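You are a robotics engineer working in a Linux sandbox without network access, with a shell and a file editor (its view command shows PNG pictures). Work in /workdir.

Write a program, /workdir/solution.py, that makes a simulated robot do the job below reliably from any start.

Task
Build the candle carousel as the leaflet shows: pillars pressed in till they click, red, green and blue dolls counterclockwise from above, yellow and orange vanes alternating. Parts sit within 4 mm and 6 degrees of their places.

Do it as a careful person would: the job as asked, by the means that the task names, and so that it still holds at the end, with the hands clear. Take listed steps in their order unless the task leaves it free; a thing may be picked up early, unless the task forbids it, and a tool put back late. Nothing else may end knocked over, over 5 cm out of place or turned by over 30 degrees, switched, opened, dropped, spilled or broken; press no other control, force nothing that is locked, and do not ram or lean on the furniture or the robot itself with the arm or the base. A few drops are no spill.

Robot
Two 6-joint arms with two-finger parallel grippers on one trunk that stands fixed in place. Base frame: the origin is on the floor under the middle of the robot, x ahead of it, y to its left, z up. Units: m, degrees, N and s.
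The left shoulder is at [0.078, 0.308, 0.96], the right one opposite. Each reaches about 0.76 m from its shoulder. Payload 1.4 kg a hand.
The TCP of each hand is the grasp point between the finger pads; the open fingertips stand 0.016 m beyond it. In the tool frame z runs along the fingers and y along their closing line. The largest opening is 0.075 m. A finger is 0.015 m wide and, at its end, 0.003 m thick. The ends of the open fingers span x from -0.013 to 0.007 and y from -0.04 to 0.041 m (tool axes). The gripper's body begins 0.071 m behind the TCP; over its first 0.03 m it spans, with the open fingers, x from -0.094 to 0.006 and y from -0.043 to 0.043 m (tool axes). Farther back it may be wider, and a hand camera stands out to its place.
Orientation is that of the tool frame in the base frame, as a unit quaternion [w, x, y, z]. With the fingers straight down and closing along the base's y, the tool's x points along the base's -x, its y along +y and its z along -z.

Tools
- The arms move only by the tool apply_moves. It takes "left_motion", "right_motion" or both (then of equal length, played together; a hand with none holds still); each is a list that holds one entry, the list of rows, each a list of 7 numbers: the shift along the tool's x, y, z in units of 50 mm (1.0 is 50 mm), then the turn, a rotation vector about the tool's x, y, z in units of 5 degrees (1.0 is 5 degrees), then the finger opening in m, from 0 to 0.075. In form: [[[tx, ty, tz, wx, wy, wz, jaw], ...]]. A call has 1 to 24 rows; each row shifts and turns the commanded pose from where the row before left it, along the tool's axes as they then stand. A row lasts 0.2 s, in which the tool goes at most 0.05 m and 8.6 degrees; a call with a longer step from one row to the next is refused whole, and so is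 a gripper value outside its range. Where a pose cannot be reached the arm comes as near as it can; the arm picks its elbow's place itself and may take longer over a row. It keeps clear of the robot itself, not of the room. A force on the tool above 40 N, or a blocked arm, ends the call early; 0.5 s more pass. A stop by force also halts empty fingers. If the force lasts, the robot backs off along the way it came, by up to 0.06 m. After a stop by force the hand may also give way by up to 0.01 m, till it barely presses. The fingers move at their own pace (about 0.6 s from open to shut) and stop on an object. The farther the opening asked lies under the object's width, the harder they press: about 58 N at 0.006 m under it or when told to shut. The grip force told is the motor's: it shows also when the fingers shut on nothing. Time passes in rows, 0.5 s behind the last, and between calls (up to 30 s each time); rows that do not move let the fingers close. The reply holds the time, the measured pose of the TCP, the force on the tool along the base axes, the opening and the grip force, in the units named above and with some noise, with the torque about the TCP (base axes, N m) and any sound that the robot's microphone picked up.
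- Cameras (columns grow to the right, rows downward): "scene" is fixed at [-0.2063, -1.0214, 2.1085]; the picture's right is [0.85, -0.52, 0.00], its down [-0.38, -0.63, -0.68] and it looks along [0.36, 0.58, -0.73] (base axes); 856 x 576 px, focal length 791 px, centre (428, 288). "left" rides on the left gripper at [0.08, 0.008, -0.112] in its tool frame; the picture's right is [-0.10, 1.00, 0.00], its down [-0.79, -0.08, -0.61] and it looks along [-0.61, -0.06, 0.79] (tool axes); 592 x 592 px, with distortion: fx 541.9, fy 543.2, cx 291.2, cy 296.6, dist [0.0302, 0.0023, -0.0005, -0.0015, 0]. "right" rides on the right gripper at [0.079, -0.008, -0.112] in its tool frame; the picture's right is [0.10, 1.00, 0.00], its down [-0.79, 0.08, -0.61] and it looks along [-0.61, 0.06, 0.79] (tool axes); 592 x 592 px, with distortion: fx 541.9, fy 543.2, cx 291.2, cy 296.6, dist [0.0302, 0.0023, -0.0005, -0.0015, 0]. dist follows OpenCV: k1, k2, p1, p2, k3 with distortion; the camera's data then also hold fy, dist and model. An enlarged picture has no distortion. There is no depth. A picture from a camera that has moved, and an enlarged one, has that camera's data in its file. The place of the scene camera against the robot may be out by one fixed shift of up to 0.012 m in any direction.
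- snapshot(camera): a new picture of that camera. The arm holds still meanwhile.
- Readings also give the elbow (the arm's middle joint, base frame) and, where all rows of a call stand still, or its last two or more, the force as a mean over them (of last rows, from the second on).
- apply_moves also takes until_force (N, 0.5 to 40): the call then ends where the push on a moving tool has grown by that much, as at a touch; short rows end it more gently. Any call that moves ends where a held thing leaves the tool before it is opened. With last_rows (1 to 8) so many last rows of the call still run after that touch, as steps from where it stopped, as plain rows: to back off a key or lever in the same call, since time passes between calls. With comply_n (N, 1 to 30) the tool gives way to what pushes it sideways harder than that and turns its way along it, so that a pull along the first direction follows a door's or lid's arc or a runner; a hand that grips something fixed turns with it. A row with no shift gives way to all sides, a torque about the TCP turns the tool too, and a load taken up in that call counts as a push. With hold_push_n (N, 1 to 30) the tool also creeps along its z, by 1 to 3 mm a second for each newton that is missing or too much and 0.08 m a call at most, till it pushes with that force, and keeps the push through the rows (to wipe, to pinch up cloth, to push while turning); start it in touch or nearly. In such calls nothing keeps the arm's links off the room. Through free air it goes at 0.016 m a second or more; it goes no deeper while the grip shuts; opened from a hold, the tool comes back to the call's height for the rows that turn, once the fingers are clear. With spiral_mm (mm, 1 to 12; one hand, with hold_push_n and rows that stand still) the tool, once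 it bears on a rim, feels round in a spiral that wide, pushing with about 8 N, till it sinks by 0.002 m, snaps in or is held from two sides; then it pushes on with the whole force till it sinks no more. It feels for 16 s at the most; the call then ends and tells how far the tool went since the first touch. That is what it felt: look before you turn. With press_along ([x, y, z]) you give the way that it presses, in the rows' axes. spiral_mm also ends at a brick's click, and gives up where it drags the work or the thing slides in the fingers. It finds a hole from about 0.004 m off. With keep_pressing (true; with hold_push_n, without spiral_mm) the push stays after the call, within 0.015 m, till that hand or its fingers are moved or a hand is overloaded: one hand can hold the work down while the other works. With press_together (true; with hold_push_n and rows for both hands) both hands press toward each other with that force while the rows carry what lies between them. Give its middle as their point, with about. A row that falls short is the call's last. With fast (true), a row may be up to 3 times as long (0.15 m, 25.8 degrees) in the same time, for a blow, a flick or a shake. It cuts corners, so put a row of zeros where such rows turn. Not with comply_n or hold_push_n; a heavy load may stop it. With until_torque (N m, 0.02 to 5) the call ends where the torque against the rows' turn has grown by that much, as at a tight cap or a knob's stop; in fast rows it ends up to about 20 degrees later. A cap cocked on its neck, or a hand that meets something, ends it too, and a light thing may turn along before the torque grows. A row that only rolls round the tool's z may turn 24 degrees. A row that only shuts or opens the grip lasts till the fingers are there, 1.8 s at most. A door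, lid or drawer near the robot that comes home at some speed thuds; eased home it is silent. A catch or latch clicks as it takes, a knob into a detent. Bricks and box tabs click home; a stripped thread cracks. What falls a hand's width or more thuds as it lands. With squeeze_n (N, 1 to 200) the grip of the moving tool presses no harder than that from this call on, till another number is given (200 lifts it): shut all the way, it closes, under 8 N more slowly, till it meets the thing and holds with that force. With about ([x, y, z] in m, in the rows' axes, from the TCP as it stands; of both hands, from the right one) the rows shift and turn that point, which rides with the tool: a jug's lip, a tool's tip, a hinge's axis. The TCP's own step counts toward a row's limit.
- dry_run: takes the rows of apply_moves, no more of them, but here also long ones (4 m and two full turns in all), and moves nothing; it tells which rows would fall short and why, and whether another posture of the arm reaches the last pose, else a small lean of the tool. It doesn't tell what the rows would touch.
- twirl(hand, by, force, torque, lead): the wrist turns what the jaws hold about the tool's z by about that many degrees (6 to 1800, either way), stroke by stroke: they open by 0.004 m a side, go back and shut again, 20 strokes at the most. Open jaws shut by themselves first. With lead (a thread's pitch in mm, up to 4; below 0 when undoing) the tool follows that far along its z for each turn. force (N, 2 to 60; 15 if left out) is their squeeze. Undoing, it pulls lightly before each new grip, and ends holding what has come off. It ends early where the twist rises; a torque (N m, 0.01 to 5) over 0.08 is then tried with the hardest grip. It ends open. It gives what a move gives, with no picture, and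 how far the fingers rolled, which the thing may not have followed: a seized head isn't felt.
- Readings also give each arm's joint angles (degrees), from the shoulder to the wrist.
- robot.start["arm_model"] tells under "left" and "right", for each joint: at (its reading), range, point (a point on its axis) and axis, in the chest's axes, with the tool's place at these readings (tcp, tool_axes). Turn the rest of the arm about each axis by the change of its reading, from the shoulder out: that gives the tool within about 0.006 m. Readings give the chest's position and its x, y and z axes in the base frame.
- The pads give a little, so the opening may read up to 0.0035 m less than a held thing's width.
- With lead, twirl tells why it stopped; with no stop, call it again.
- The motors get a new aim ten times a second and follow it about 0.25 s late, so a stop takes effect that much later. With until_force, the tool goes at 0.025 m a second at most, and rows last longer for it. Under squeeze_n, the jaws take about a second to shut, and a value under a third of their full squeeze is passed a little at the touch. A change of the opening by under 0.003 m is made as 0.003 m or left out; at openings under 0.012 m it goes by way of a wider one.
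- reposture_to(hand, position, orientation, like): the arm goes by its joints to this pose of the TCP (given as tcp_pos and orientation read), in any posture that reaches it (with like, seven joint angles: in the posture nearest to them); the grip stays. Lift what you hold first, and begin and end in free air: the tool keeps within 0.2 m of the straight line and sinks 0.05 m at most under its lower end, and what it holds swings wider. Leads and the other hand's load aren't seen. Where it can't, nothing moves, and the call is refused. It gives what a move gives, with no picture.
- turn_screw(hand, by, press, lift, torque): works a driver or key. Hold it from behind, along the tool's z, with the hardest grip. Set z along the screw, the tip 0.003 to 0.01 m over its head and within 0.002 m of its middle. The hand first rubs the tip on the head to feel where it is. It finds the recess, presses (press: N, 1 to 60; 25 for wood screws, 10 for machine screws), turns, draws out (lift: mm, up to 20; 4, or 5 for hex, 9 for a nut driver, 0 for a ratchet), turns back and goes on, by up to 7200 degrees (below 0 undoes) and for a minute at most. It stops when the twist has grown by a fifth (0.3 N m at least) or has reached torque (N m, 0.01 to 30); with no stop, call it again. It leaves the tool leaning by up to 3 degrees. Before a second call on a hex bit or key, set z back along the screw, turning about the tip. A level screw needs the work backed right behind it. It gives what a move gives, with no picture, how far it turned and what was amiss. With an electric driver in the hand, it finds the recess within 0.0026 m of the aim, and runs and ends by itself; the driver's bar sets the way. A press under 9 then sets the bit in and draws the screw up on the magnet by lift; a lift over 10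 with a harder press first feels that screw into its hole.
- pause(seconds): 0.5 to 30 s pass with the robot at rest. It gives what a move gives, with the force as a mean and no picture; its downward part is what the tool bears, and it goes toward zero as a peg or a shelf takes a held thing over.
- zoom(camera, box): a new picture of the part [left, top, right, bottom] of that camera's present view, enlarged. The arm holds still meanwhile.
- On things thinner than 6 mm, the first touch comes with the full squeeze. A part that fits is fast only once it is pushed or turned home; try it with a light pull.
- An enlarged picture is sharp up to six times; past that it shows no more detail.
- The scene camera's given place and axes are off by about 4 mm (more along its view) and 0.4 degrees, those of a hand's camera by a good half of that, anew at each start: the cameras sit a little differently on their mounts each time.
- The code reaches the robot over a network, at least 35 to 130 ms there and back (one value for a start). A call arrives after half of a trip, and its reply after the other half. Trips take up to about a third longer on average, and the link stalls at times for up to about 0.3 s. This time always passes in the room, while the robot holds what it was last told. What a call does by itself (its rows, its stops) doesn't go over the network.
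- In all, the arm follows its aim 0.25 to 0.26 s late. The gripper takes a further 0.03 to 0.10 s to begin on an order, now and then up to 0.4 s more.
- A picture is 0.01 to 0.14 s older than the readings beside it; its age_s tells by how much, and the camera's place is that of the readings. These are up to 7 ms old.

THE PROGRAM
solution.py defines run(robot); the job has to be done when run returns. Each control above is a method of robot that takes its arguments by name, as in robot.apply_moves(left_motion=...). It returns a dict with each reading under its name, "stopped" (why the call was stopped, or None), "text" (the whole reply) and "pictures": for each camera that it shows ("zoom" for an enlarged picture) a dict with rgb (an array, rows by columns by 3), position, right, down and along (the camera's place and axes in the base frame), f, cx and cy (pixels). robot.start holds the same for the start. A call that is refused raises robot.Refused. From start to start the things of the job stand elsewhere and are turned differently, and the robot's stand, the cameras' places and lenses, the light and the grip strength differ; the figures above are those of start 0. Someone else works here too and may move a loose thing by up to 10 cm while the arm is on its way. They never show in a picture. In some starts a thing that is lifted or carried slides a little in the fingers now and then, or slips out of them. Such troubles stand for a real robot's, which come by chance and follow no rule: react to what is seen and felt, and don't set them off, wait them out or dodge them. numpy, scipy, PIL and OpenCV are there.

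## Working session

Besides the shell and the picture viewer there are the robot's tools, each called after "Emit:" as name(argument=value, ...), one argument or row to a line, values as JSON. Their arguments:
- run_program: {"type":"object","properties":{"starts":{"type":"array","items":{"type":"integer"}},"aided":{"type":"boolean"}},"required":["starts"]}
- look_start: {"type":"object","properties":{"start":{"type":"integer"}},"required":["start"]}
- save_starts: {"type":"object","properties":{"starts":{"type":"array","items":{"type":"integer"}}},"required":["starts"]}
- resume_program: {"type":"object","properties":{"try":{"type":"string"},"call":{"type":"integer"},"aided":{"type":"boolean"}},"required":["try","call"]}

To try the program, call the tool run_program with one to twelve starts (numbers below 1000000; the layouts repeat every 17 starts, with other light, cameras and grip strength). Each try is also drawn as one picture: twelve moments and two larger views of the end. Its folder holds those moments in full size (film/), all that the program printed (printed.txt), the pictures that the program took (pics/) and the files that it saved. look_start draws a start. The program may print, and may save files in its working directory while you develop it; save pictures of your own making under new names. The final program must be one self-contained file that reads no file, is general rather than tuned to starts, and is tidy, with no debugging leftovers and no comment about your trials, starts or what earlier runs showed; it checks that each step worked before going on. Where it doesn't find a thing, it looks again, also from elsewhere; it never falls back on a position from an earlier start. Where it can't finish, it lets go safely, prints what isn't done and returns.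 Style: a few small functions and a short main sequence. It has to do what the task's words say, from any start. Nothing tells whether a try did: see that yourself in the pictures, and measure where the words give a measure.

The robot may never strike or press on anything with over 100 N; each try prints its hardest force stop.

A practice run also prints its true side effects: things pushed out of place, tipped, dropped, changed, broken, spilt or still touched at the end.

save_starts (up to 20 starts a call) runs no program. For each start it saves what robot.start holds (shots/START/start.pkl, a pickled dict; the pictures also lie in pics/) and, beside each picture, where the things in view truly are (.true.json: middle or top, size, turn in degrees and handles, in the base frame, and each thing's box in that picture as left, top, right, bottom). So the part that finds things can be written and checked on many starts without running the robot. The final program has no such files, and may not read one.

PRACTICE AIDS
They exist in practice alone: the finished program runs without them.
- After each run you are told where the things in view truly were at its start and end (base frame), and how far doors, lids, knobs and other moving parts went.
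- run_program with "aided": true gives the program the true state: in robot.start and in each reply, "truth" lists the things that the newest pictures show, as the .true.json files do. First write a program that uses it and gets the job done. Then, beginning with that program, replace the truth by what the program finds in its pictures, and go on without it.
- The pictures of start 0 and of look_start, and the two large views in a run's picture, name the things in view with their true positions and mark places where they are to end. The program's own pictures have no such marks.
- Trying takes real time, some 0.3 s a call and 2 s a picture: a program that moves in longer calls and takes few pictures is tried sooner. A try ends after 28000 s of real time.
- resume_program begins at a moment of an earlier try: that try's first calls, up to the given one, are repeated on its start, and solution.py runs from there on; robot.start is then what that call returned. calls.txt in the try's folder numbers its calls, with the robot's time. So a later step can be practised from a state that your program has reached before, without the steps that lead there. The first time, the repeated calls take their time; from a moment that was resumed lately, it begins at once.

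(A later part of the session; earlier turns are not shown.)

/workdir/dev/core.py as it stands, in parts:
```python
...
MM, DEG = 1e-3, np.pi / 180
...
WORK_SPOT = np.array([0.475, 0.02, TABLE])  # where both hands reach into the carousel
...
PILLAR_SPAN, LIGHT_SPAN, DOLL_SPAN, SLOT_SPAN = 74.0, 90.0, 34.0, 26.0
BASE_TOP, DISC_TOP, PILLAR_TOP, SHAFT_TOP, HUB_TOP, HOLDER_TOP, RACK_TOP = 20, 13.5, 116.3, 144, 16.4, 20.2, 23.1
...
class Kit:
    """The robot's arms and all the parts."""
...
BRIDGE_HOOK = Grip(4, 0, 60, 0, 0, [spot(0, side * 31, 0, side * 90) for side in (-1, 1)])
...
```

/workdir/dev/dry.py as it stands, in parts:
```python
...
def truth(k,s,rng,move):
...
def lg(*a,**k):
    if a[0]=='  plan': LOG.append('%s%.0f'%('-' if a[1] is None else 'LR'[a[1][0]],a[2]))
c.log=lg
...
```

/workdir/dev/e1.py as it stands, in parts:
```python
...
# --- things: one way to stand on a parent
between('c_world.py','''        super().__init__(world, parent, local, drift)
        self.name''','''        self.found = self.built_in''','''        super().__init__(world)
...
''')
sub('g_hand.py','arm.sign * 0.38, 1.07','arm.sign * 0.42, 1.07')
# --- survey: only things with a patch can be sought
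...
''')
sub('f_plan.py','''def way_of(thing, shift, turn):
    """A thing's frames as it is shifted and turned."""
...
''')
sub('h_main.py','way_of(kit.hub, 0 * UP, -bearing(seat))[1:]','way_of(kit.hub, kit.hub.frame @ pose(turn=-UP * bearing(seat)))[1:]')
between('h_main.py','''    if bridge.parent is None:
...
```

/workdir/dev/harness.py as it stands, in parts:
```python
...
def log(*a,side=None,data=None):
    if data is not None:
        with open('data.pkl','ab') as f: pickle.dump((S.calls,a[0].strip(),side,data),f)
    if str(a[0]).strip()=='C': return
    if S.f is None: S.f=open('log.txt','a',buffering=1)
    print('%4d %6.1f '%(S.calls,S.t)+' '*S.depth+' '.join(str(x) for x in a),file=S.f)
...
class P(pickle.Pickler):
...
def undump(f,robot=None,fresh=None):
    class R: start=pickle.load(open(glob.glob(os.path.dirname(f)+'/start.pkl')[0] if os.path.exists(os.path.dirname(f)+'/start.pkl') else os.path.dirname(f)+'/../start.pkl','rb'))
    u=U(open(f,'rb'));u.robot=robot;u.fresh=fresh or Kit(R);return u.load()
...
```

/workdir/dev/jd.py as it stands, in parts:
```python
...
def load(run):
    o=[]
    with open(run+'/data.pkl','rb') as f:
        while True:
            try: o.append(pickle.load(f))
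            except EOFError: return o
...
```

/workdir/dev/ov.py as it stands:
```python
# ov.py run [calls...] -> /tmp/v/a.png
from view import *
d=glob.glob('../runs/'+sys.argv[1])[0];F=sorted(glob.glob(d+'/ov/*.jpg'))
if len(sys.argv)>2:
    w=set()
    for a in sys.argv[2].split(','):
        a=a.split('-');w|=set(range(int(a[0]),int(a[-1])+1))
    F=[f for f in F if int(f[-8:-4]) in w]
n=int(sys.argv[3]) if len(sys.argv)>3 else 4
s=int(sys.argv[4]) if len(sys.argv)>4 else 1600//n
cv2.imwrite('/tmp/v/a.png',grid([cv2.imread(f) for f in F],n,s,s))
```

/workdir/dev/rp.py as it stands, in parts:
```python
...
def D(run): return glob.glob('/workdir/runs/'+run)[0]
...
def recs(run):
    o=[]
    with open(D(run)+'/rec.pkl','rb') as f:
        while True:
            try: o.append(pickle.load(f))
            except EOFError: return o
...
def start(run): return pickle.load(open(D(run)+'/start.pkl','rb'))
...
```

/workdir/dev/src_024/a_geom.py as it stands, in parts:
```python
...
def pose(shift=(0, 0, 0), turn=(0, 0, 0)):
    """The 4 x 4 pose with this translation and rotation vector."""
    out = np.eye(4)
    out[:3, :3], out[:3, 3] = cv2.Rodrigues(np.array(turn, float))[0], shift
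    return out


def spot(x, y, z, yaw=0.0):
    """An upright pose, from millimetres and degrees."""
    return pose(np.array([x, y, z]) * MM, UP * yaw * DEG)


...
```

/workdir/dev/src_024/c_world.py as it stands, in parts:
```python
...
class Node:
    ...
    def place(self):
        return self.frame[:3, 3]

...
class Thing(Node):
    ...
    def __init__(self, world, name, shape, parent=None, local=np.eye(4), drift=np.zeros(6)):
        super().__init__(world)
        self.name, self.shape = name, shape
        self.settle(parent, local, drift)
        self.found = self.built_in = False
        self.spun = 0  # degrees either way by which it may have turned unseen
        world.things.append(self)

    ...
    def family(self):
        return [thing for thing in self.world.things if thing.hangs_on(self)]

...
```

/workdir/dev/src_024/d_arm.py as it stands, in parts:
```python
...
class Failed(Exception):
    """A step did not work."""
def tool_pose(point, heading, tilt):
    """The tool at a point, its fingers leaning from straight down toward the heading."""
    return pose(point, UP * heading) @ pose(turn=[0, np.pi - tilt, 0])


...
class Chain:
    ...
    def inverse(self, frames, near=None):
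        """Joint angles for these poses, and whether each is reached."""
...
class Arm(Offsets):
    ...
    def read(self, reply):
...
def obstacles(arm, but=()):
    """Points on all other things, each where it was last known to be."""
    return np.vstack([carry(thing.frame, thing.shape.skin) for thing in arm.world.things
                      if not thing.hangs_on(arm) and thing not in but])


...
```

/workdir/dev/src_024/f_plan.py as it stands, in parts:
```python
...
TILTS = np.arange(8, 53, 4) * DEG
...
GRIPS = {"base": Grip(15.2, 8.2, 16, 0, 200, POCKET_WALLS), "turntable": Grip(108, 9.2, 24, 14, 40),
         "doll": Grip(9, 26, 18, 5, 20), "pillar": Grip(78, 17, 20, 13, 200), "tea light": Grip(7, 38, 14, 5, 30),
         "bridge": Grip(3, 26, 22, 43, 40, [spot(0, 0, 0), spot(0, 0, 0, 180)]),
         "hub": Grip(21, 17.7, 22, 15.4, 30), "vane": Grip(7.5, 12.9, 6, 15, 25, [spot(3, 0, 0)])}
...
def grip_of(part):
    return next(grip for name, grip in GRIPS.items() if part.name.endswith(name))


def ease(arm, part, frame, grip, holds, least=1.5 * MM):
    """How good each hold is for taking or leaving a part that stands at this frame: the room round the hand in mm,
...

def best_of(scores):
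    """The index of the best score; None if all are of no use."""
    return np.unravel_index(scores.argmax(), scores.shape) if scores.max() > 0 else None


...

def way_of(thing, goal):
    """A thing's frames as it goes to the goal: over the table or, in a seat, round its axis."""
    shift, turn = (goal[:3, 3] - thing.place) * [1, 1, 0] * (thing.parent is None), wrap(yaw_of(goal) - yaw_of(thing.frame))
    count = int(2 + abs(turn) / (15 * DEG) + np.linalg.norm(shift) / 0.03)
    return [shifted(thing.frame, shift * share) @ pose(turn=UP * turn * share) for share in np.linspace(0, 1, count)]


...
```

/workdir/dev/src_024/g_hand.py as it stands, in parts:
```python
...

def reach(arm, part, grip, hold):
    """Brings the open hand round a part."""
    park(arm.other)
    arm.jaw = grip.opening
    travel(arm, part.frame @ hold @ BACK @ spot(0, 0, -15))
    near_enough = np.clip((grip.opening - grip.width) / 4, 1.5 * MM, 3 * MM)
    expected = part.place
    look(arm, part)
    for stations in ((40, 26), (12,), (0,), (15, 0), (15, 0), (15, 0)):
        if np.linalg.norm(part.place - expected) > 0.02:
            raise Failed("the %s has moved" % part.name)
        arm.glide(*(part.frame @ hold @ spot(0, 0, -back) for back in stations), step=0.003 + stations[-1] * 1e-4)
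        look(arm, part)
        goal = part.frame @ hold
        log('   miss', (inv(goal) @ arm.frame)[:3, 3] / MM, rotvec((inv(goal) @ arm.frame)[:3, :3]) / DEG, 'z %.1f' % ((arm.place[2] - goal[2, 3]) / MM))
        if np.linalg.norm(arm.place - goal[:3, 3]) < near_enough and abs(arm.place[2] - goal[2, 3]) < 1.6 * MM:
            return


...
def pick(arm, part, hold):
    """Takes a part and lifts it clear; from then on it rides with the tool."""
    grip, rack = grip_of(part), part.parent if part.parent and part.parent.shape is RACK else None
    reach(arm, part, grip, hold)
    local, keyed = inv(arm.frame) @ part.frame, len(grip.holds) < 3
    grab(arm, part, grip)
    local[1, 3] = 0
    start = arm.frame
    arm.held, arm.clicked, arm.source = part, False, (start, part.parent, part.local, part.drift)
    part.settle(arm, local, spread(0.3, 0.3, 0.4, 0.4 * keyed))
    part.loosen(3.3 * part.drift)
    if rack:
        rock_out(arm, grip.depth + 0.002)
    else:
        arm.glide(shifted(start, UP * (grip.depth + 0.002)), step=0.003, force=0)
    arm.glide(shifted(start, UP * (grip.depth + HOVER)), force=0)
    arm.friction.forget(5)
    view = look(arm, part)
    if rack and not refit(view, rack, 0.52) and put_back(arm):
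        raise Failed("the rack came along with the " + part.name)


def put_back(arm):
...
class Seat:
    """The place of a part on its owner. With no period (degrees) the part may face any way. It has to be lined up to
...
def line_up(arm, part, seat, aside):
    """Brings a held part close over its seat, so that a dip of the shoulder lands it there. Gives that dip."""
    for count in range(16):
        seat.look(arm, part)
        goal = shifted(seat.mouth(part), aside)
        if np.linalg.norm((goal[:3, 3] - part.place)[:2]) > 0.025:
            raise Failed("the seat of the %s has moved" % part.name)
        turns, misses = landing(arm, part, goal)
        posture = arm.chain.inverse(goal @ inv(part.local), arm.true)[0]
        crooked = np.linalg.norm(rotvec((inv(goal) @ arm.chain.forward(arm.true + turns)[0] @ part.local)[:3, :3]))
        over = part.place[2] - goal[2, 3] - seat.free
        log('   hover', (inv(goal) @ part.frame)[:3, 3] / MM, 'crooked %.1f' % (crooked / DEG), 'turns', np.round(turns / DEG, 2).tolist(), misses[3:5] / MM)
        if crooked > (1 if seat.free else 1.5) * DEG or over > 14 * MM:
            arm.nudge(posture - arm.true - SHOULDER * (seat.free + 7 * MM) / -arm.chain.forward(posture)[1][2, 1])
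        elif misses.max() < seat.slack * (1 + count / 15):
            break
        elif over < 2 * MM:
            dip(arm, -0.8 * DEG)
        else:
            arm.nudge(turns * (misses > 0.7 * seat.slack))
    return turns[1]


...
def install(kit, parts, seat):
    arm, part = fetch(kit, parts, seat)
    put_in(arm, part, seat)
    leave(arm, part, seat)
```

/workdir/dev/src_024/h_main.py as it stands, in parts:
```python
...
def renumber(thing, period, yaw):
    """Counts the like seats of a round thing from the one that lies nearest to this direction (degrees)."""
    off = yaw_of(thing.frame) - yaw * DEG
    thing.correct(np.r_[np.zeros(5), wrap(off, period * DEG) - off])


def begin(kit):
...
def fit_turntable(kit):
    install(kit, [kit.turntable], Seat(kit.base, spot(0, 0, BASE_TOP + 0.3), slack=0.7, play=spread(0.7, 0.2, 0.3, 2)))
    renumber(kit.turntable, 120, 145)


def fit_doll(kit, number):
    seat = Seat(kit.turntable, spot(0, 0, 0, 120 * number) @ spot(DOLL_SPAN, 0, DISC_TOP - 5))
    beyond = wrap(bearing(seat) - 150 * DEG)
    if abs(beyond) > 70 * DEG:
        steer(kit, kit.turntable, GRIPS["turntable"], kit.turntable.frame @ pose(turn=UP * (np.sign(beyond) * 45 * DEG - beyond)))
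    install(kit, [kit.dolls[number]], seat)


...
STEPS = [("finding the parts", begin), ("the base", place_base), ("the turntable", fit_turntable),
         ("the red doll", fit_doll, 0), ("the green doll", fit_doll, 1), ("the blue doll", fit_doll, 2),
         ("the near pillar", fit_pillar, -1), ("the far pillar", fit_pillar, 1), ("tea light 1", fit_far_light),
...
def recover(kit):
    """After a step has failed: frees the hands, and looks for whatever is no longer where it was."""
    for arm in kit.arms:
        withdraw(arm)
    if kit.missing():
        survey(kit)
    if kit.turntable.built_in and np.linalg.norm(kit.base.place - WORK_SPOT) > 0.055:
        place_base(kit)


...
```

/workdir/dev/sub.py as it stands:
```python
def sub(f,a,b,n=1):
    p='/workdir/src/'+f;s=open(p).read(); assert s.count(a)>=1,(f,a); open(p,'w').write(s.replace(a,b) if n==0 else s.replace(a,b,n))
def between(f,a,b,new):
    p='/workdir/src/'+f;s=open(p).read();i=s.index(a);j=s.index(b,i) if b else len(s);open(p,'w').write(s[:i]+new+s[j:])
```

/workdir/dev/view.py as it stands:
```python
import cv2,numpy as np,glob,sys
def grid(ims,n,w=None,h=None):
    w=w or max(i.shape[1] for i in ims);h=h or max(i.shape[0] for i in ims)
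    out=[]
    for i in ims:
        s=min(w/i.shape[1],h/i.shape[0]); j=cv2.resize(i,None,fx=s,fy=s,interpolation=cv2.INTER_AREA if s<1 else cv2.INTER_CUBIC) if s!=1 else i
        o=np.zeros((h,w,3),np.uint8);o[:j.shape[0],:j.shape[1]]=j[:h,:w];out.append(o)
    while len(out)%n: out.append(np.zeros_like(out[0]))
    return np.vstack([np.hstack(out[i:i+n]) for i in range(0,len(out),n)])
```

View /tmp/v/a.png

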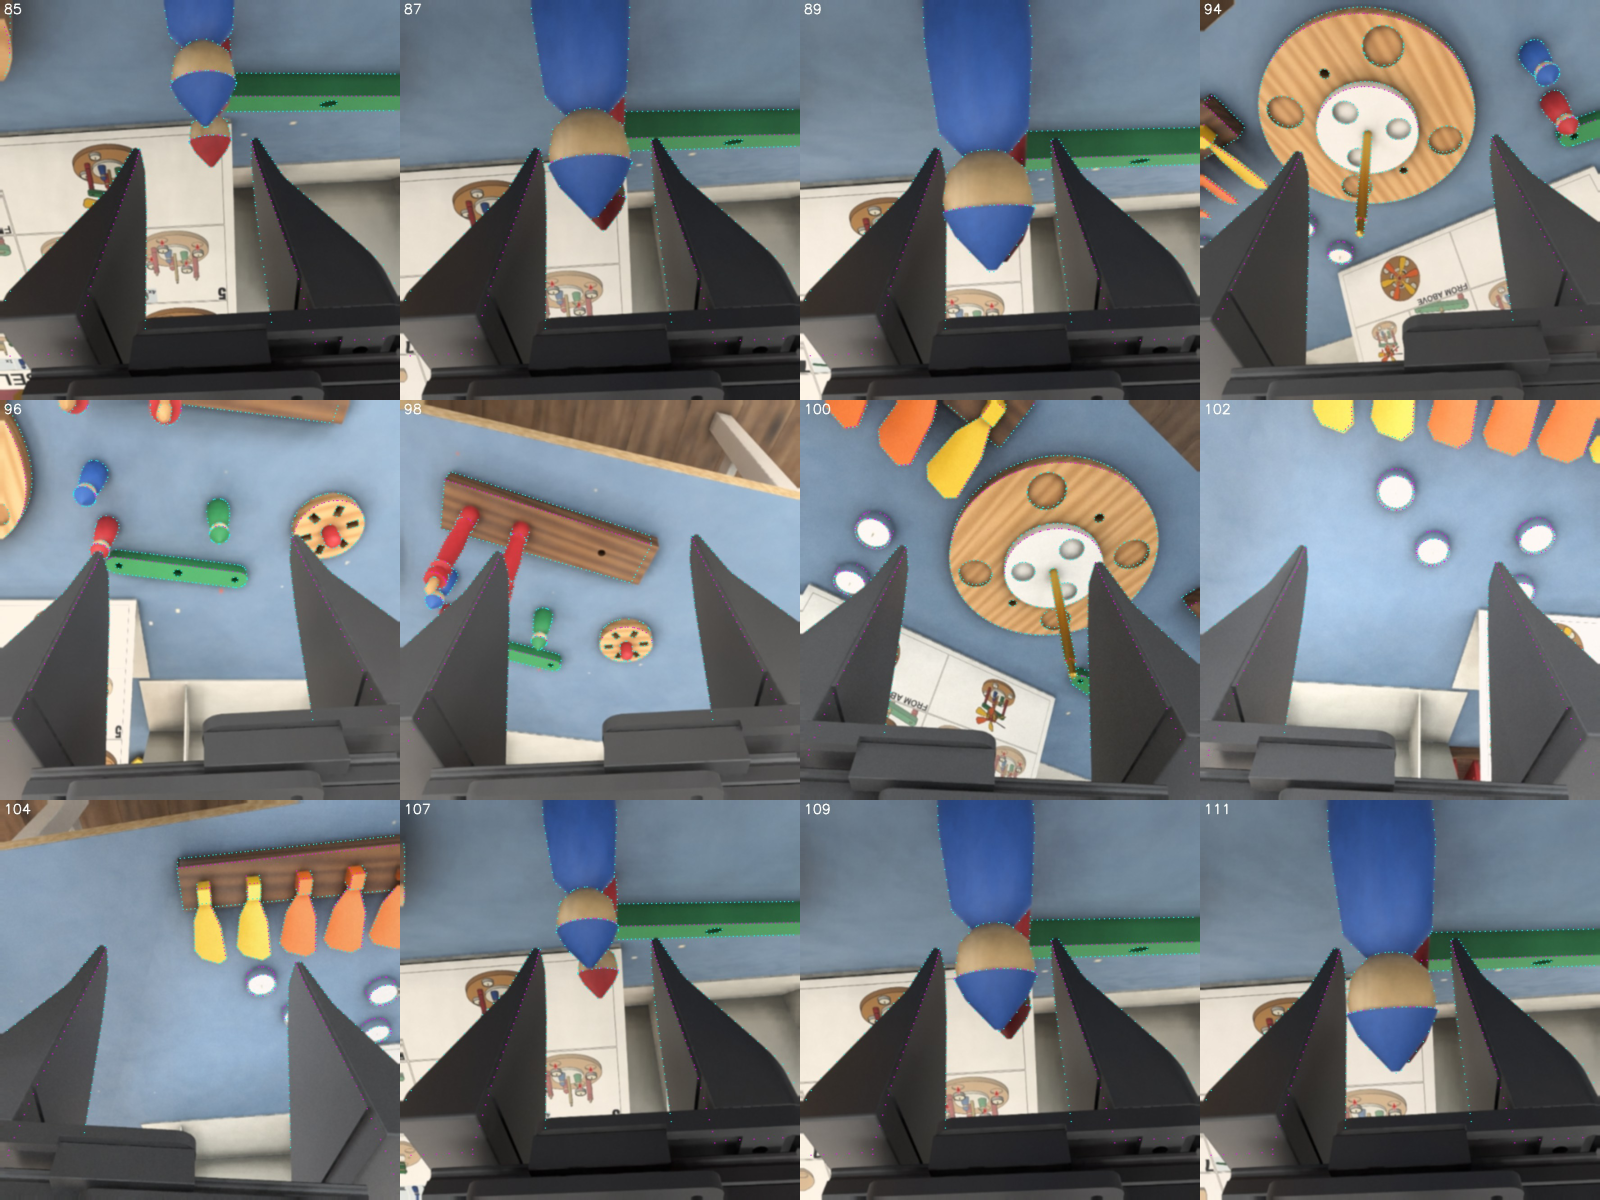

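```bash
cd /workdir/dev; awk '$1>=520 && $1<=541' ../runs/024_start216/log.txt | cut -c1-220; awk '$1>=359 && $1<=366' ../runs/024_start203/log.txt | grep -v ' J ' | cut -c1-200; python3 - <<'EOF'
from rp import *
for n,name,k,r in recs('024_start216'):
    if n in(533,534): print(n,r['text'][:900])
EOF
python3 ov.py 024_start216 530-545,594-600 4 400
```

```text
 521  852.8         J [ 13 116  39 -23 -25   4] [-1 -1  1  1 -1 -1] None
 522  852.8   plan (np.int64(0), np.int64(0), np.int64(1), np.int64(6)) 8.510243865507753
 522  852.8   plan (np.int64(0), np.int64(0), np.int64(1), np.int64(6)) 8.510243865507753
 522  852.8 pick left bridge
 522  852.8  reach left bridge
 522  852.8   travel left
 522  852.8      fits bridge:0.89
 524  861.0          J [  0 -64  35 -71  43   4] [ 1  1  1 -1  1  1] None
 525  861.0     fits hub:0.90 bridge:0.96
 526  864.2         J [ -8  16 -38  34  18 -19] [-1  1  1 -1 -1 -1] None
 527  864.2      miss [  0.7  -0.3 -26.6] [-0.1 -0.2  0.3] z 22.2
 527  864.2     fits hub:0.85 bridge:0.91
 528  866.6         J [ 24  50 -83  85  30 -12] [-1  1  1 -1 -1 -1] None
 529  866.6      miss [  1.4   0.1 -12.3] [-0.3 -0.2  0.6] z 9.7
 529  866.6     fits hub:0.88 bridge:0.89
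 530  869.2         J [ -3  20 -13  40  -3  -4] [-1  1  1 -1  0 -1] None
 531  869.2      miss [0.8 1.9 1. ] [-0.4  0.1  0.2] z -1.3
 531  869.2  grab left bridge
 531  869.2     fits hub:0.86 bridge:0.87
 532  871.8      gap 25.2
 533  876.2        J [  0  68  18 -29   1  -2] [ 0 -1 -1  1  0  0] 0
 534  878.7  STOPPED stopped in row 6 (left hand): the held thing left the tool; the commanded pose is now the measured one
 534  878.7  FAILED the bridge slipped out of the fingers
 534  878.7 TROUBLE Failed the bridge slipped out of the fingers
 534  878.7 recover
 535  880.1  travel left
 537  888.7         J [  21 -186  119  -77   25   65] [-1 -1  1  1 -1 -1] None
 538  890.5  survey
 538  890.5   travel left
 539  893.5          J [ 14  19  51 -22  28  46] [ 1  1 -1  1  1  1] None
 540  893.5   travel left
 540  893.5      fits finger:0.77 base:0.80 turnta:0.73 pillar:0.70 pillar:0.82 tealig:0.64 tealig:0.72 bluedo:0.64 greend:0.69 tealig:0.68 yellow:0.81 reddol:0.66 tealig:0.70 bridge:0.51 bridge:0.53 bridge:0.46 bridge:0
 541  897.3          J [-32   2 -24  30 -38 -14] [-1  0 -1  1  0  0] None
 359  600.2 CHECKPOINT 9 real 1313 cpu 105 pics 164
 359  600.2   plan (np.int64(1), np.int64(2), np.int64(0), np.int64(9)) 6.493128774580456
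 359  600.2 pick right tea light
 359  600.2  reach right tea light
 359  600.2   travel left
 361  607.0   travel right
 363  610.9   FAILED the tea light is not where it should be
 363  610.9  FAILED the tea light is not where it should be
 363  610.9 TROUBLE Failed the tea light is not where it should be
 363  610.9 recover
 363  610.9  travel right
 363  610.9     fits tealig:0.13 tealig:0.13 tealig:0.15 tealig:0.18
 365  617.1  survey
 365  617.1   travel left
533 time: 876.2
left_tcp_pos: [0.5615, 0.2642, 0.7937]
left_orientation: [0.19, -0.525, 0.812, 0.17]
left_force: [0.1, -0.2, -4.9]
left_mean force: [0.38, -0.17, -4.93]
left_torque: [-0.02, -0.1, 0.02]
left_finger_gap: 0.0252
left_grip_force: 37.2
left_joint angles: [9.2, 61.4, 0.0, 54.5, 60.6, 119.3, 74.1]
left_elbow: [0.3081, 0.2599, 1.0869]
right_tcp_pos: [0.3015, -0.2579, 1.0235]
right_orientation: [0.26, -0.506, 0.812, 0.134]
right_force: [-0.5, -0.1, 0.0]
right_mean force: [-1.28, -0.33, -0.47]
right_torque: [0.06, -0.05, 0.03]
right_finger_gap: 0.0748
right_grip_force: 0.0
right_joint angles: [-1.3, -18.1, 0.0, 111.5, 68.2, 60.8, -60.3]
right_elbow: [-0.0018, -0.299, 1.2111]
left joints allow a turn about the tool's z of: [50.0, -40.0]
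chest position: [0.0001, 0.0001, 0.9601]
chest axes: [[1.0, 0.0, 0.0], [0.0, 1.0, 0.0], [0.0, 0.0, 1.0]]
534 time: 878.7
left_tcp_pos: [0.5632, 0.2638, 0.8073]
left_orientation: [0.192, -0.526, 0.812, 0.168]
left_force: [-0.2, -0.3, 0.0]
left_torque: [0.01, 0.06, -0.04]
left_finger_gap: 0.0
left_grip_force: 17.6
left_joint angles: [9.2, 60.8, 0.0, 52.5, 63.0, 119.3, 74.1]
left_elbow: [0.307, 0.2599, 1.0892]
right_tcp_pos: [0.3016, -0.2579, 1.0236]
right_orientation: [0.26, -0.506, 0.812, 0.134]
right_force: [0.2, -0.1, 0.0]
right_torque: [0.02, 0.0, 0.01]
right_finger_gap: 0.0748
right_grip_force: 0.0
right_joint angles: [-1.3, -18.1, 0.0, 111.5, 68.2, 60.8, -60.4]
right_elbow: [-0.0018, -0.299, 1.2111]
left joints allow a turn about the tool's z of: [50.0, -40.0]
chest position: [0.0001, 0.0001, 0.9601]
chest axes: [[1.0, 0.0, 0.0], [0.0, 1.0, 0.0], [0.0, 0.0, 1.0]]
stopped in row 6 (left hand): the held thing left the tool; the commanded pose is now the measured one
```

View /tmp/v/a.png

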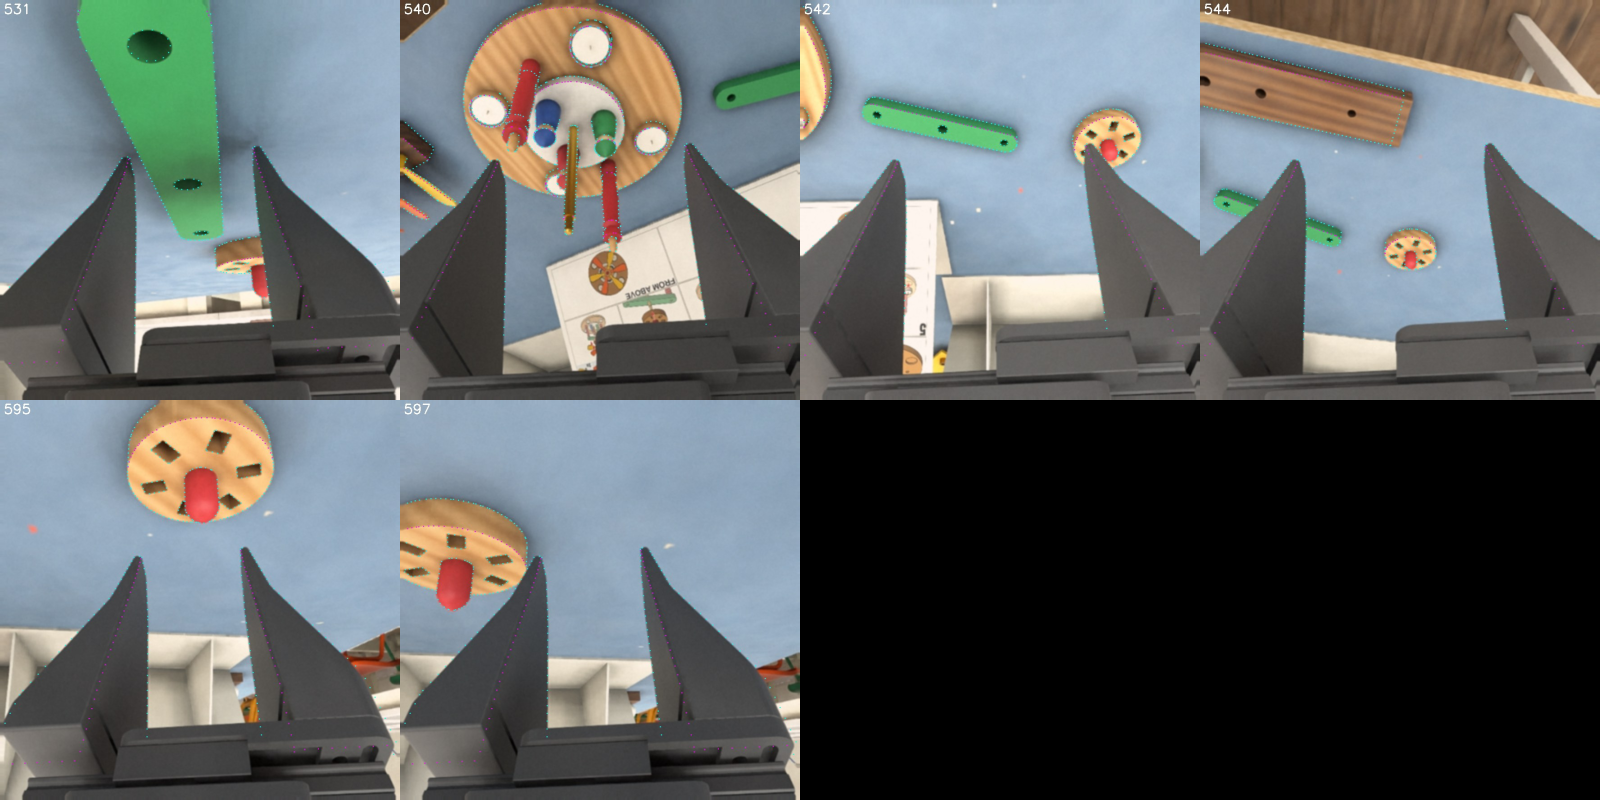

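```bash
cd /workdir/dev; cat > e2.py <<'EOF'
from sub import *
sub('c_world.py','''        self.spun = 0  #''','''        self.tried = []  # tool poses from which it could not be taken
        self.spun = 0  #''')
between('f_plan.py','''def best_of(''','''def way_of''','''def appeal(arm, part, holds):
    """From 0 to 1: a hold counts less where the hand's camera cannot see the part, or where one like it has failed."""
    tools, points = part.frame @ holds, obstacles(arm, [part])
    eyes, tips = (tools @ arm.mount)[..., None, :3, 3], tools[..., None, :3, 3]
    sight = eyes + np.linspace(0, 0.85, 20)[:, None] * (tips - eyes)
    room = cKDTree(points[points[:, 2] > tips[..., 2].min()]).query(sight, distance_upper_bound=0.02)[0].min(-1)
    unlike = [np.linalg.norm((tools - tool)[..., :3, :3], axis=(-2, -1)) for tool in part.tried]
    return np.clip((room - 0.003) / 0.01, 0.2, 1) * np.prod([1 - 0.6 * np.exp(-4 * far ** 2) for far in unlike], axis=0)


def best_of(scores):
    """The index of the best score; None if all are of no use."""
    return np.unravel_index(scores.argmax(), scores.shape) if scores.max() > 0 else None


def choose_grasp(kit, parts, seat):
    """The arm, part and hold that serve best both for taking one of these parts and for leaving it in the seat."""
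    grip, scores = grip_of(parts[0]), []
    for arm in kit.arms:
        leaving = ease(arm, parts[0], seat.frame, grip, seat.turns[:, None] @ grip.holds[0]).max(0)
        taking = np.array([ease(arm, part, part.frame, grip, grip.holds) for part in parts])
        both = np.minimum(taking, leaving) + 0.2 * np.maximum(taking, leaving) * ((taking > 0) & (leaving > 0))
        scores.append(both * [appeal(arm, part, grip.holds) for part in parts])
    choice = best_of(np.array(scores))
    log('  plan', choice, np.max(scores))
    return choice and (kit.arms[choice[0]], parts[choice[1]], grip.holds[choice[2:]])


def handiest(kit, parts):
    """Of these parts, the one that is off the table already, or else the one that is easiest to take."""
    holds = grip_of(parts[0]).holds
    return max(parts, key=lambda part: (part.parent is not None, max(
        (ease(arm, part, part.frame, grip_of(part), holds) * appeal(arm, part, holds)).max() for arm in kit.arms)))


''')
sub('g_hand.py','''    reach(arm, part, grip, hold)
    local, keyed''','''    part.tried.append(part.frame @ hold)
    reach(arm, part, grip, hold)
    local, keyed''')
sub('g_hand.py','''        raise Failed("the rack came along with the " + part.name)
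''','''        raise Failed("the rack came along with the " + part.name)
    part.tried.clear()
''')
sub('g_hand.py','for count in range(16):','for count in range(22):')
sub('h_main.py','''    renumber(kit.turntable, 120, 145)
''','')
between('h_main.py','def fit_doll(','    beyond =','''def fit_doll(kit):
    """Red, green and blue have their seats counterclockwise; the turntable is turned to bring each within reach."""
    doll = handiest(kit, [doll for doll in kit.dolls if not doll.built_in])
    angle = 120 * kit.dolls.index(doll)
    if kit.turntable.family() == [kit.turntable]:
        renumber(kit.turntable, 120, 145 - angle)
    seat = Seat(kit.turntable, spot(0, 0, 0, angle) @ spot(DOLL_SPAN, 0, DISC_TOP - 5))
''')
sub('h_main.py','install(kit, [kit.dolls[number]], seat)','install(kit, [doll], seat)')
sub('h_main.py','''("the red doll", fit_doll, 0), ("the green doll", fit_doll, 1), ("the blue doll", fit_doll, 2),''','''("doll 1", fit_doll), ("doll 2", fit_doll), ("doll 3", fit_doll),''')
EOF
PYTHONPATH=. python3 e2.py && python3 build.py && python3 - <<'EOF'
import re
s=open('dry.py').read()
s=re.sub(r"    L=\[\(c.begin.*\n","    L=[x[1:] for x in c.STEPS]\n",s)
s=s.replace("LOG.append('%s%.0f'%('-' if a[1] is None else 'LR'[a[1][0]],a[2]))","LOG.append('%s%.0f'%('-' if a[1] is None else 'LR'[a[1][0]],a[2])+('' if a[1] is None else 't%d'%a[1][3]))")
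open('dry.py','w').write(s)
EOF
(python3 dry.py 14 16 3 15 6 8 & python3 dry.py 2 12 9 7 4 0; wait) 2>&1 | sed 's/drag/d/g' | cut -c1-330
python3 - <<'EOF'
from rp import *
k=undump(D('024_start218')+'/ck_03.pkl')
for t in k.world.things: t.tried=[]
h=GRIPS['doll'].holds
for d in k.dolls:
    e=ease(k.left,d,d.frame,GRIPS['doll'],h);a=appeal(k.left,d,h);i=best_of(e);j=best_of(e*a);print(d.name,e.max(),i,a[i],(e*a).max(),j,a[j])
EOF
```

```text
14 |be |ba d |tu L13t3 |do L9t9 |do L10t10 |do d L10t9 |pi L13t2 |pi L12t6 |li R6t3 L7t8 |li R9t9 |li R6t3 |li R12t7 |br --1 d L9t6 L9t6 |hu L13t5 |va R8t8 d |va R4t8 d |va R4t8 d |va R3t8 d |va R3t9 d |va R3t8 46s
2 |be |ba d |tu L13t4 |do L10t10 |do d L11t10 |do d L10t9 |pi L13t2 |pi L11t8 |li R6t2 L6t9 |li R9t8 |li R5t11 |li R12t7 |br --1 d L9t6 L9t6 |hu L13t6 |va R8t8 d |va R4t8 d |va R4t8 d |va R4t8 d |va R3t9 d |va R3t8 51s
16 |be |ba d |tu L13t4 |do L10t10 |do d L11t10 |do d L9t9 |pi L14t0 |pi L12t6 |li R7t2 L8t8 |li R7t10 |li R7t2 |li R12t8 |br --1 d L10t6 L10t6 |hu L13t5 |va R8t8 d |va R4t8 d |va R4t8 d |va R4t8 d |va R3t8 d |va R3t8 46s
12 |be |ba d |tu L13t4 |do L11t9 |do d L10t9 |do d L10t10 |pi L14t0 |pi L12t7 |li R8t3 L8t8 |li R6t8 |li R7t11 |li R11t8 |br --1 d L8t8 L8t8 |hu L13t5 |va R8t7 d |va R4t8 d |va R4t8 d |va R4t8 d |va R3t8 d |va R4t8 52s
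3 |be |ba d |tu L13t4 |do L9t10 |do L9t10 |do d L10t10 |pi L13t0 |pi L12t6 |li R6t2 L6t9 |li R8t9 |li R5t2 |li R12t8 |br --1 d L10t5 L10t5 |hu L13t5 |va R8t8 d |va R4t8 d |va R4t8 d |va R4t8 d |va R3t8 d |va R4t8 45s
9 |be |ba d |tu L13t4 |do L11t10 |do d L8t9 |do d L11t10 |pi L13t0 |pi L12t6 |li R7t2 L8t8 |li R7t9 |li R6t11 |li R11t8 |br --1 d L10t5 L10t5 |hu L12t8 |va R7t8 d |va R4t8 d |va R4t8 d |va R4t8 d |va R3t8 d |va R4t8 48s
15 |be |ba d |tu L13t4 |do L10t9 |do d L9t9 |do d L9t10 |pi L13t2 |pi L12t6 |li R5t11 L6t11 |li R8t8 |li R5t5 |li R12t7 |br --0 d L10t5 L10t5 |hu L13t6 |va R8t8 d |va R4t8 d |va R4t8 d |va R4t8 d |va R3t8 d |va R4t8 45s
7 |be |ba d |tu L13t3 |do L10t9 |do d L10t9 |do d L10t10 |pi L13t2 |pi L12t6 |li L9t9 L6t8 |li R9t7 |li R8t3 |li R10t6 |br --1 d L10t4 L10t4 |hu L12t7 |va R9t7 d |va R4t7 d |va R4t7 d |va R4t7 d |va R4t7 d |va R4t7 43s
6 |be |ba d |tu L13t3 |do L10t9 |do d L11t10 |do d L7t9 |pi L13t0 |pi L12t6 |li L9t9 L7t8 |li R8t9 |li R6t2 |li R12t8 |br L6t5 L6t5 |hu L11t9 |va R8t8 d |va R4t8 d |va R4t8 d |va R4t8 d |va R3t8 d |va R4t8 42s
4 |be |ba d |tu L13t4 |do L9t9 |do d L8t9 |do d L11t10 |pi L14t0 |pi L12t6 |li R8t3 L8t9 |li R7t9 |li R7t3 |li R12t9 |br L6t7 L6t7 |hu L13t5 |va R8t8 d |va R4t8 d |va R4t8 d |va R4t8 d |va R3t8 d |va R4t8 44s
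8 |be |ba d |tu L13t4 |do L10t10 |do d L9t9 |do d L10t9 |pi L14t0 |pi L12t6 |li R9t1 L8t7 |li R8t9 |li R6t11 |li R11t7 |br L5t11 L5t11 |hu L12t7 |va R8t8 d |va R4t7 d |va R4t7 d |va R4t7 d |va R4t7 d |va R4t7 53s
0 |be |ba d |tu L13t3 |do L10t9 |do d L9t9 |do d L10t10 |pi L14t0 |pi L12t6 |li L8t11 L9t8 |li R6t8 |li R8t1 |li R11t7 |br --1 d L10t6 L10t6 |hu L13t5 |va R8t8 d |va R4t8 d |va R4t8 d |va R4t8 d |va R3t8 d |va R4t8 45s
red doll 11.08776253685054 (np.int64(29), np.int64(3)) 0.8971458742667033 10.963359404039517 (np.int64(28), np.int64(3)) 1.0
green doll 11.224267876077414 (np.int64(0), np.int64(2)) 1.0 11.224267876077414 (np.int64(0), np.int64(2)) 1.0
blue doll 11.118043665031594 (np.int64(1), np.int64(0)) 1.0 11.118043665031594 (np.int64(1), np.int64(0)) 1.0
```

```bash
cd /workdir/dev; PYTHONPATH=. python3 - <<'EOF'
from sub import *
between('f_plan.py','def handiest','def way_of','''def handiest(kit, parts):
    """Of these parts, the one that is off the table already, or else the one that is easiest to take at a slant."""
    grip = grip_of(parts[0])
    holds = grip.holds[:, TILTS > 42 * DEG]
    return max(parts, key=lambda part: (part.parent is not None, max(
        (ease(arm, part, part.frame, grip, holds) * appeal(arm, part, holds)).max() for arm in kit.arms)))


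''')
EOF
python3 build.py; python3 - <<'EOF'
from rp import *
k=undump(D('024_start218')+'/ck_03.pkl')
for t in k.world.things: t.tried=[]
h=GRIPS['doll'].holds[:,9:]
for d in k.dolls:
    e=ease(k.left,d,d.frame,GRIPS['doll'],h);a=appeal(k.left,d,h);i=best_of(e);j=best_of(e*a);print(d.name,e.max(),i,a[i],(e*a).max(),j,a[j])
print(handiest(k,k.dolls).name)
d=k.dolls[0];print(np.c_[appeal(k.left,d,h),ease(k.left,d,d.frame,GRIPS['doll'],h)][np.r_[24:30,0:7]])
EOF
```

```text
red doll 7.084338742795963 (np.int64(0), np.int64(0)) 0.2 2.373815484313143 (np.int64(5), np.int64(0)) 1.0
green doll 9.735760775629624 (np.int64(0), np.int64(0)) 1.0 9.735760775629624 (np.int64(0), np.int64(0)) 1.0
blue doll 8.508619163474307 (np.int64(2), np.int64(0)) 1.0 8.508619163474307 (np.int64(2), np.int64(0)) 1.0
green doll
[[ 0.4  0.6  0.4 -1.   1.1  1.2]
 [ 1.   1.   1.   1.8  1.7  1.7]
 [ 1.   1.   1.  -1.  -1.  -1. ]
 [ 1.   1.   1.  -1.  -1.  -1. ]
 [ 1.   1.   1.  -1.  -1.  -1. ]
 [ 0.3  0.2  0.2 -1.  -1.  -1. ]
 [ 0.2  0.2  0.2  7.1  2.4 -1. ]
 [ 0.2  0.2  0.2  5.   1.5 -1. ]
 [ 1.   1.   1.   1.6 -1.  -1. ]
 [ 1.   1.   1.  -1.  -1.  -1. ]
 [ 1.   1.   1.  -1.  -1.  -1. ]
 [ 1.   0.8  0.5  2.4 -1.  -1. ]
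 [ 1.   1.   0.8 -1.  -1.  -1. ]]
```

```bash
cd /workdir/dev; cat > t28.py <<'EOF'
from dry import *
class R: start=pickle.load(open('../shots/9/start.pkl','rb'))
k=Kit(R);truth(k,9,np.random.default_rng(0),0)
k.base.local=pose(WORK_SPOT)
for t in k.dolls+k.lights+[k.hub,k.bridge,k.rack,k.holder]: t.local=spot(2900,900,740)
for t,g in((k.lights[0],GRIPS['tea light']),(k.hub,GRIPS['hub']),(k.dolls[0],GRIPS['doll']),(k.bridge,BRIDGE_HOOK)):
  o=[]
  for x in range(640,801,20):
    e=ease(k.left,t,spot(x,308,740,-90),g,g.holds);i=best_of(e);o.append('%d:%.0f%s'%(x,e.max(),'' if i is None else '/%d,%d'%i))
  print(t.name,*o)
for t in(50,52,60,70):
  for x in range(660,840,10):
    q,ok=k.left.chain.inverse(tool_pose([x*MM,.308,.753],0,t*DEG))
    if not ok: print(t,x);break
EOF
python3 t28.py; grep -h "tea light middle" -r ../runs/024_start203/*.txt | head -0; ls ../runs/024_start203; python3 - <<'EOF'
from rp import *
for run in('024_start203','024_start206','024_start216','024_start218','023_start100','023_start103','023_start105','023_start111'):
    F=sorted(glob.glob(D(run)+'/ck_*.pkl'));P={}
    for f in F+[D(run)+'/end.pkl']:
        k=undump(f)
        for i,t in enumerate(k.world.things):
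            if t.parent is None and t.found:
                if i in P and np.linalg.norm(P[i]-t.place)>.03: print(run,f[-9:],t.name,P[i][:2]*1e3,t.place[:2]*1e3)
                P[i]=t.place.copy()
EOF
```

```text
tea light 640:10/8,6 660:10/8,7 680:10/8,8 700:9/8,10 720:9/8,11 740:7/8,11 760:-1 780:-1 800:-1
hub 640:10/8,6 660:10/8,7 680:10/8,8 700:9/8,10 720:9/8,11 740:7/8,11 760:-1 780:-1 800:-1
red doll 640:10/8,6 660:10/8,7 680:10/8,8 700:9/8,10 720:9/8,11 740:7/8,11 760:-1 780:-1 800:-1
bridge 640:10/1,8 660:10/1,9 680:9/1,10 700:9/1,11 720:5/1,11 740:-1 760:-1 780:-1 800:-1
50 750
52 760
60 780
70 800
calls.txt
ck_01.pkl
ck_02.pkl
ck_03.pkl
ck_04.pkl
ck_05.pkl
ck_06.pkl
ck_07.pkl
ck_08.pkl
ck_09.pkl
ck_10.pkl
ck_11.pkl
ck_12.pkl
ck_13.pkl
ck_14.pkl
ck_15.pkl
ck_16.pkl
ck_17.pkl
ck_18.pkl
ck_19.pkl
ck_20.pkl
ck_21.pkl
data.pkl
end.pkl
film
film.png
log.txt
ov
pics
printed.txt
rec.pkl
solution.py
st
start.pkl
024_start203 ck_02.pkl base [530.4  59.2] [477.7  39.2]
024_start203 ck_10.pkl tea light [ 664.1 -357.8] [ 741.6 -373.5]
024_start206 ck_02.pkl base [542.9  20.5] [477.5  26.2]
024_start216 ck_02.pkl base [564.8  27.3] [480.3  26.2]
024_start218 ck_02.pkl base [541.3  16.8] [476.8  18.7]
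023_start100 ck_02.pkl base [560.1  73.4] [477.4  14.5]
023_start103 ck_02.pkl base [546.3  42.6] [477.5  35. ]
023_start105 ck_02.pkl base [553.5  41.5] [472.3  15.5]
023_start111 ck_02.pkl base [546.1  25.7] [481.2  23.4]
023_start111 1/end.pkl base [482.9  25.1] [463.1 -41.9]
```

```bash
cd /workdir/dev; cat slides.py; python3 slides.py 024 2>&1 | cut -c1-700; awk '$1>=845 && $1<=893' ../runs/024_start203/log.txt | grep -E 'hover|dipped|seen' | cut -c1-170
```

```text
from rp import *
for d in sorted(glob.glob('../runs/'+sys.argv[1]+'*')):
    run=os.path.basename(d)
    class R: start=globals()['start'](run)
    fresh=Kit(R);last={};o=[]
    for f in sorted(glob.glob(d+'/st/*.pkl')):
        k=undump(f,fresh=fresh)
        for a in k.arms:
            if a.held:
                key=(a.side,k.world.things.index(a.held))
                if key in last and last[key][1]>int(f[-8:-4])-8:
                    e=inv(last[key][0])@a.held.local;t,r=np.linalg.norm(e[:3,3])*1e3,np.linalg.norm(rotvec(e[:3,:3])[:2])/DEG
                    if t>2.2 or r>2.5: o.append('@%s %s %.1fmm %.1fdeg'%(f[-8:-4],a.held.name,t,r))
                last[key]=a.held.local,int(f[-8:-4])
    print(run,*o[:12],sep='; ')
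024_start203; @0329 tea light 1.2mm 3.1deg; @0332 tea light 0.8mm 2.8deg; @0507 tea light 5.2mm 0.6deg; @0510 tea light 5.2mm 0.6deg
024_start206
024_start216; @0938 orange vane 1.7mm 3.6deg
024_start218
 846 1340.7      hover [ 2.4 -0.3  6.1] crooked 0.4 turns [0.0, 0.54, 0.0, 0.53, 0.25, 0.0] [2.3 0.9]
 849 1343.8      hover [ 0.9 -1.   5.4] crooked 0.4 turns [0.0, 0.53, 0.0, 0.25, -0.16, 0.0] [1.1 0.6]
 852 1347.0      hover [-0.7 -0.1  4.7] crooked 0.6 turns [0.0, 0.54, 0.0, -0.16, -0.12, 0.0] [0.7 0.4]
 855 1350.1      hover [1.9 0.1 6. ] crooked 0.5 turns [0.0, 0.54, 0.0, 0.4, 0.3, 0.0] [1.8 1.1]
 858 1353.2      hover [1.8 0.1 6.1] crooked 0.5 turns [0.0, 0.56, 0.0, 0.38, 0.27, 0.0] [1.7 1. ]
 861 1356.4      hover [ 1.2 -1.3  5.8] crooked 0.5 turns [0.0, 0.55, 0.0, 0.35, -0.19, 0.0] [1.5 0.7]
 864 1359.5      hover [1.  0.4 5.6] crooked 0.5 turns [0.0, 0.55, 0.0, 0.17, 0.26, 0.0] [0.7 0.9]
 867 1362.6      hover [0.9 0.2 5.5] crooked 0.5 turns [0.0, 0.55, 0.0, 0.15, 0.19, 0.0] [0.7 0.7]
 870 1365.7      hover [-2.5  1.1  3.5] crooked 0.5 turns [0.0, 0.5, 0.0, -0.64, -0.02, 0.0] [2.8 0.1]
 873 1368.9      hover [-0.7  0.1  3.6] crooked 0.6 turns [0.0, 0.42, 0.0, -0.16, -0.05, 0.0] [0.7 0.2]
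 876 1372.1      hover [-1.4  1.3  2.7] crooked 0.6 turns [0.0, 0.36, 0.0, -0.41, 0.17, 0.0] [1.8 0.6]
 879 1375.2      hover [-0.2 -0.5  3.3] crooked 0.9 turns [0.0, 0.35, 0.0, 0.02, -0.13, 0.0] [0.1 0.5]
 880 1378.3     dipped [-0.6  0.6 13.8]
 882 1378.3     seen [-2.3  0.3 15.6] [-0.1 -2.6 -0.2]
 885 1381.0      hover [-0.7 -0.2  6.2] crooked 0.9 turns [0.0, 0.69, 0.0, -0.13, -0.14, 0.0] [0.6 0.5]
 888 1384.2      hover [-0.2  0.6  5.3] crooked 0.8 turns [0.0, 0.58, 0.0, -0.09, 0.13, 0.0] [0.4 0.5]
 891 1387.4      hover [0.6 0.2 3.1] crooked 1.2 turns [0.0, 0.28, 0.0, 0.18, 0.13, 0.0] [0.8 0.5]
```

```bash
cd /workdir/dev; PYTHONPATH=. python3 - <<'EOF'
from sub import *
sub('h_main.py','''    if kit.turntable.built_in and np.linalg.norm(kit.base.place - WORK_SPOT) > 0.055:
''','''    pocket_free = not all(light.parent for light in kit.lights)
    if kit.turntable.built_in and pocket_free and np.linalg.norm(kit.base.place - WORK_SPOT) > 0.055:
''')
EOF
python3 build.py; (python3 dry.py 5 & python3 dry.py 8; wait) 2>&1 | sed 's/drag/d/g' | cut -c1-330
```

```text
5 |be |ba d |tu L13t4 |do L11t9 |do d L10t9 |do d L9t9 |pi L13t0 |pi L12t6 |li L8t9 L7t9 |li R8t8 |li R8t3 |li R11t7 |br --1 d L10t5 L10t5 |hu L13t5 |va R7t8 d |va R4t8 d |va R4t8 d |va R4t8 d |va R2t9 d |va R4t8 42s
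8 |be |ba d |tu L13t4 |do L10t10 |do L9t10 |do d L9t9 |pi L14t0 |pi L12t6 |li R9t1 L8t8 |li R8t9 |li R6t11 |li R11t7 |br L5t11 L5t11 |hu L12t7 |va R9t7 d |va R4t7 d |va R4t7 d |va R4t7 d |va R4t7 d |va R4t7 48s
```

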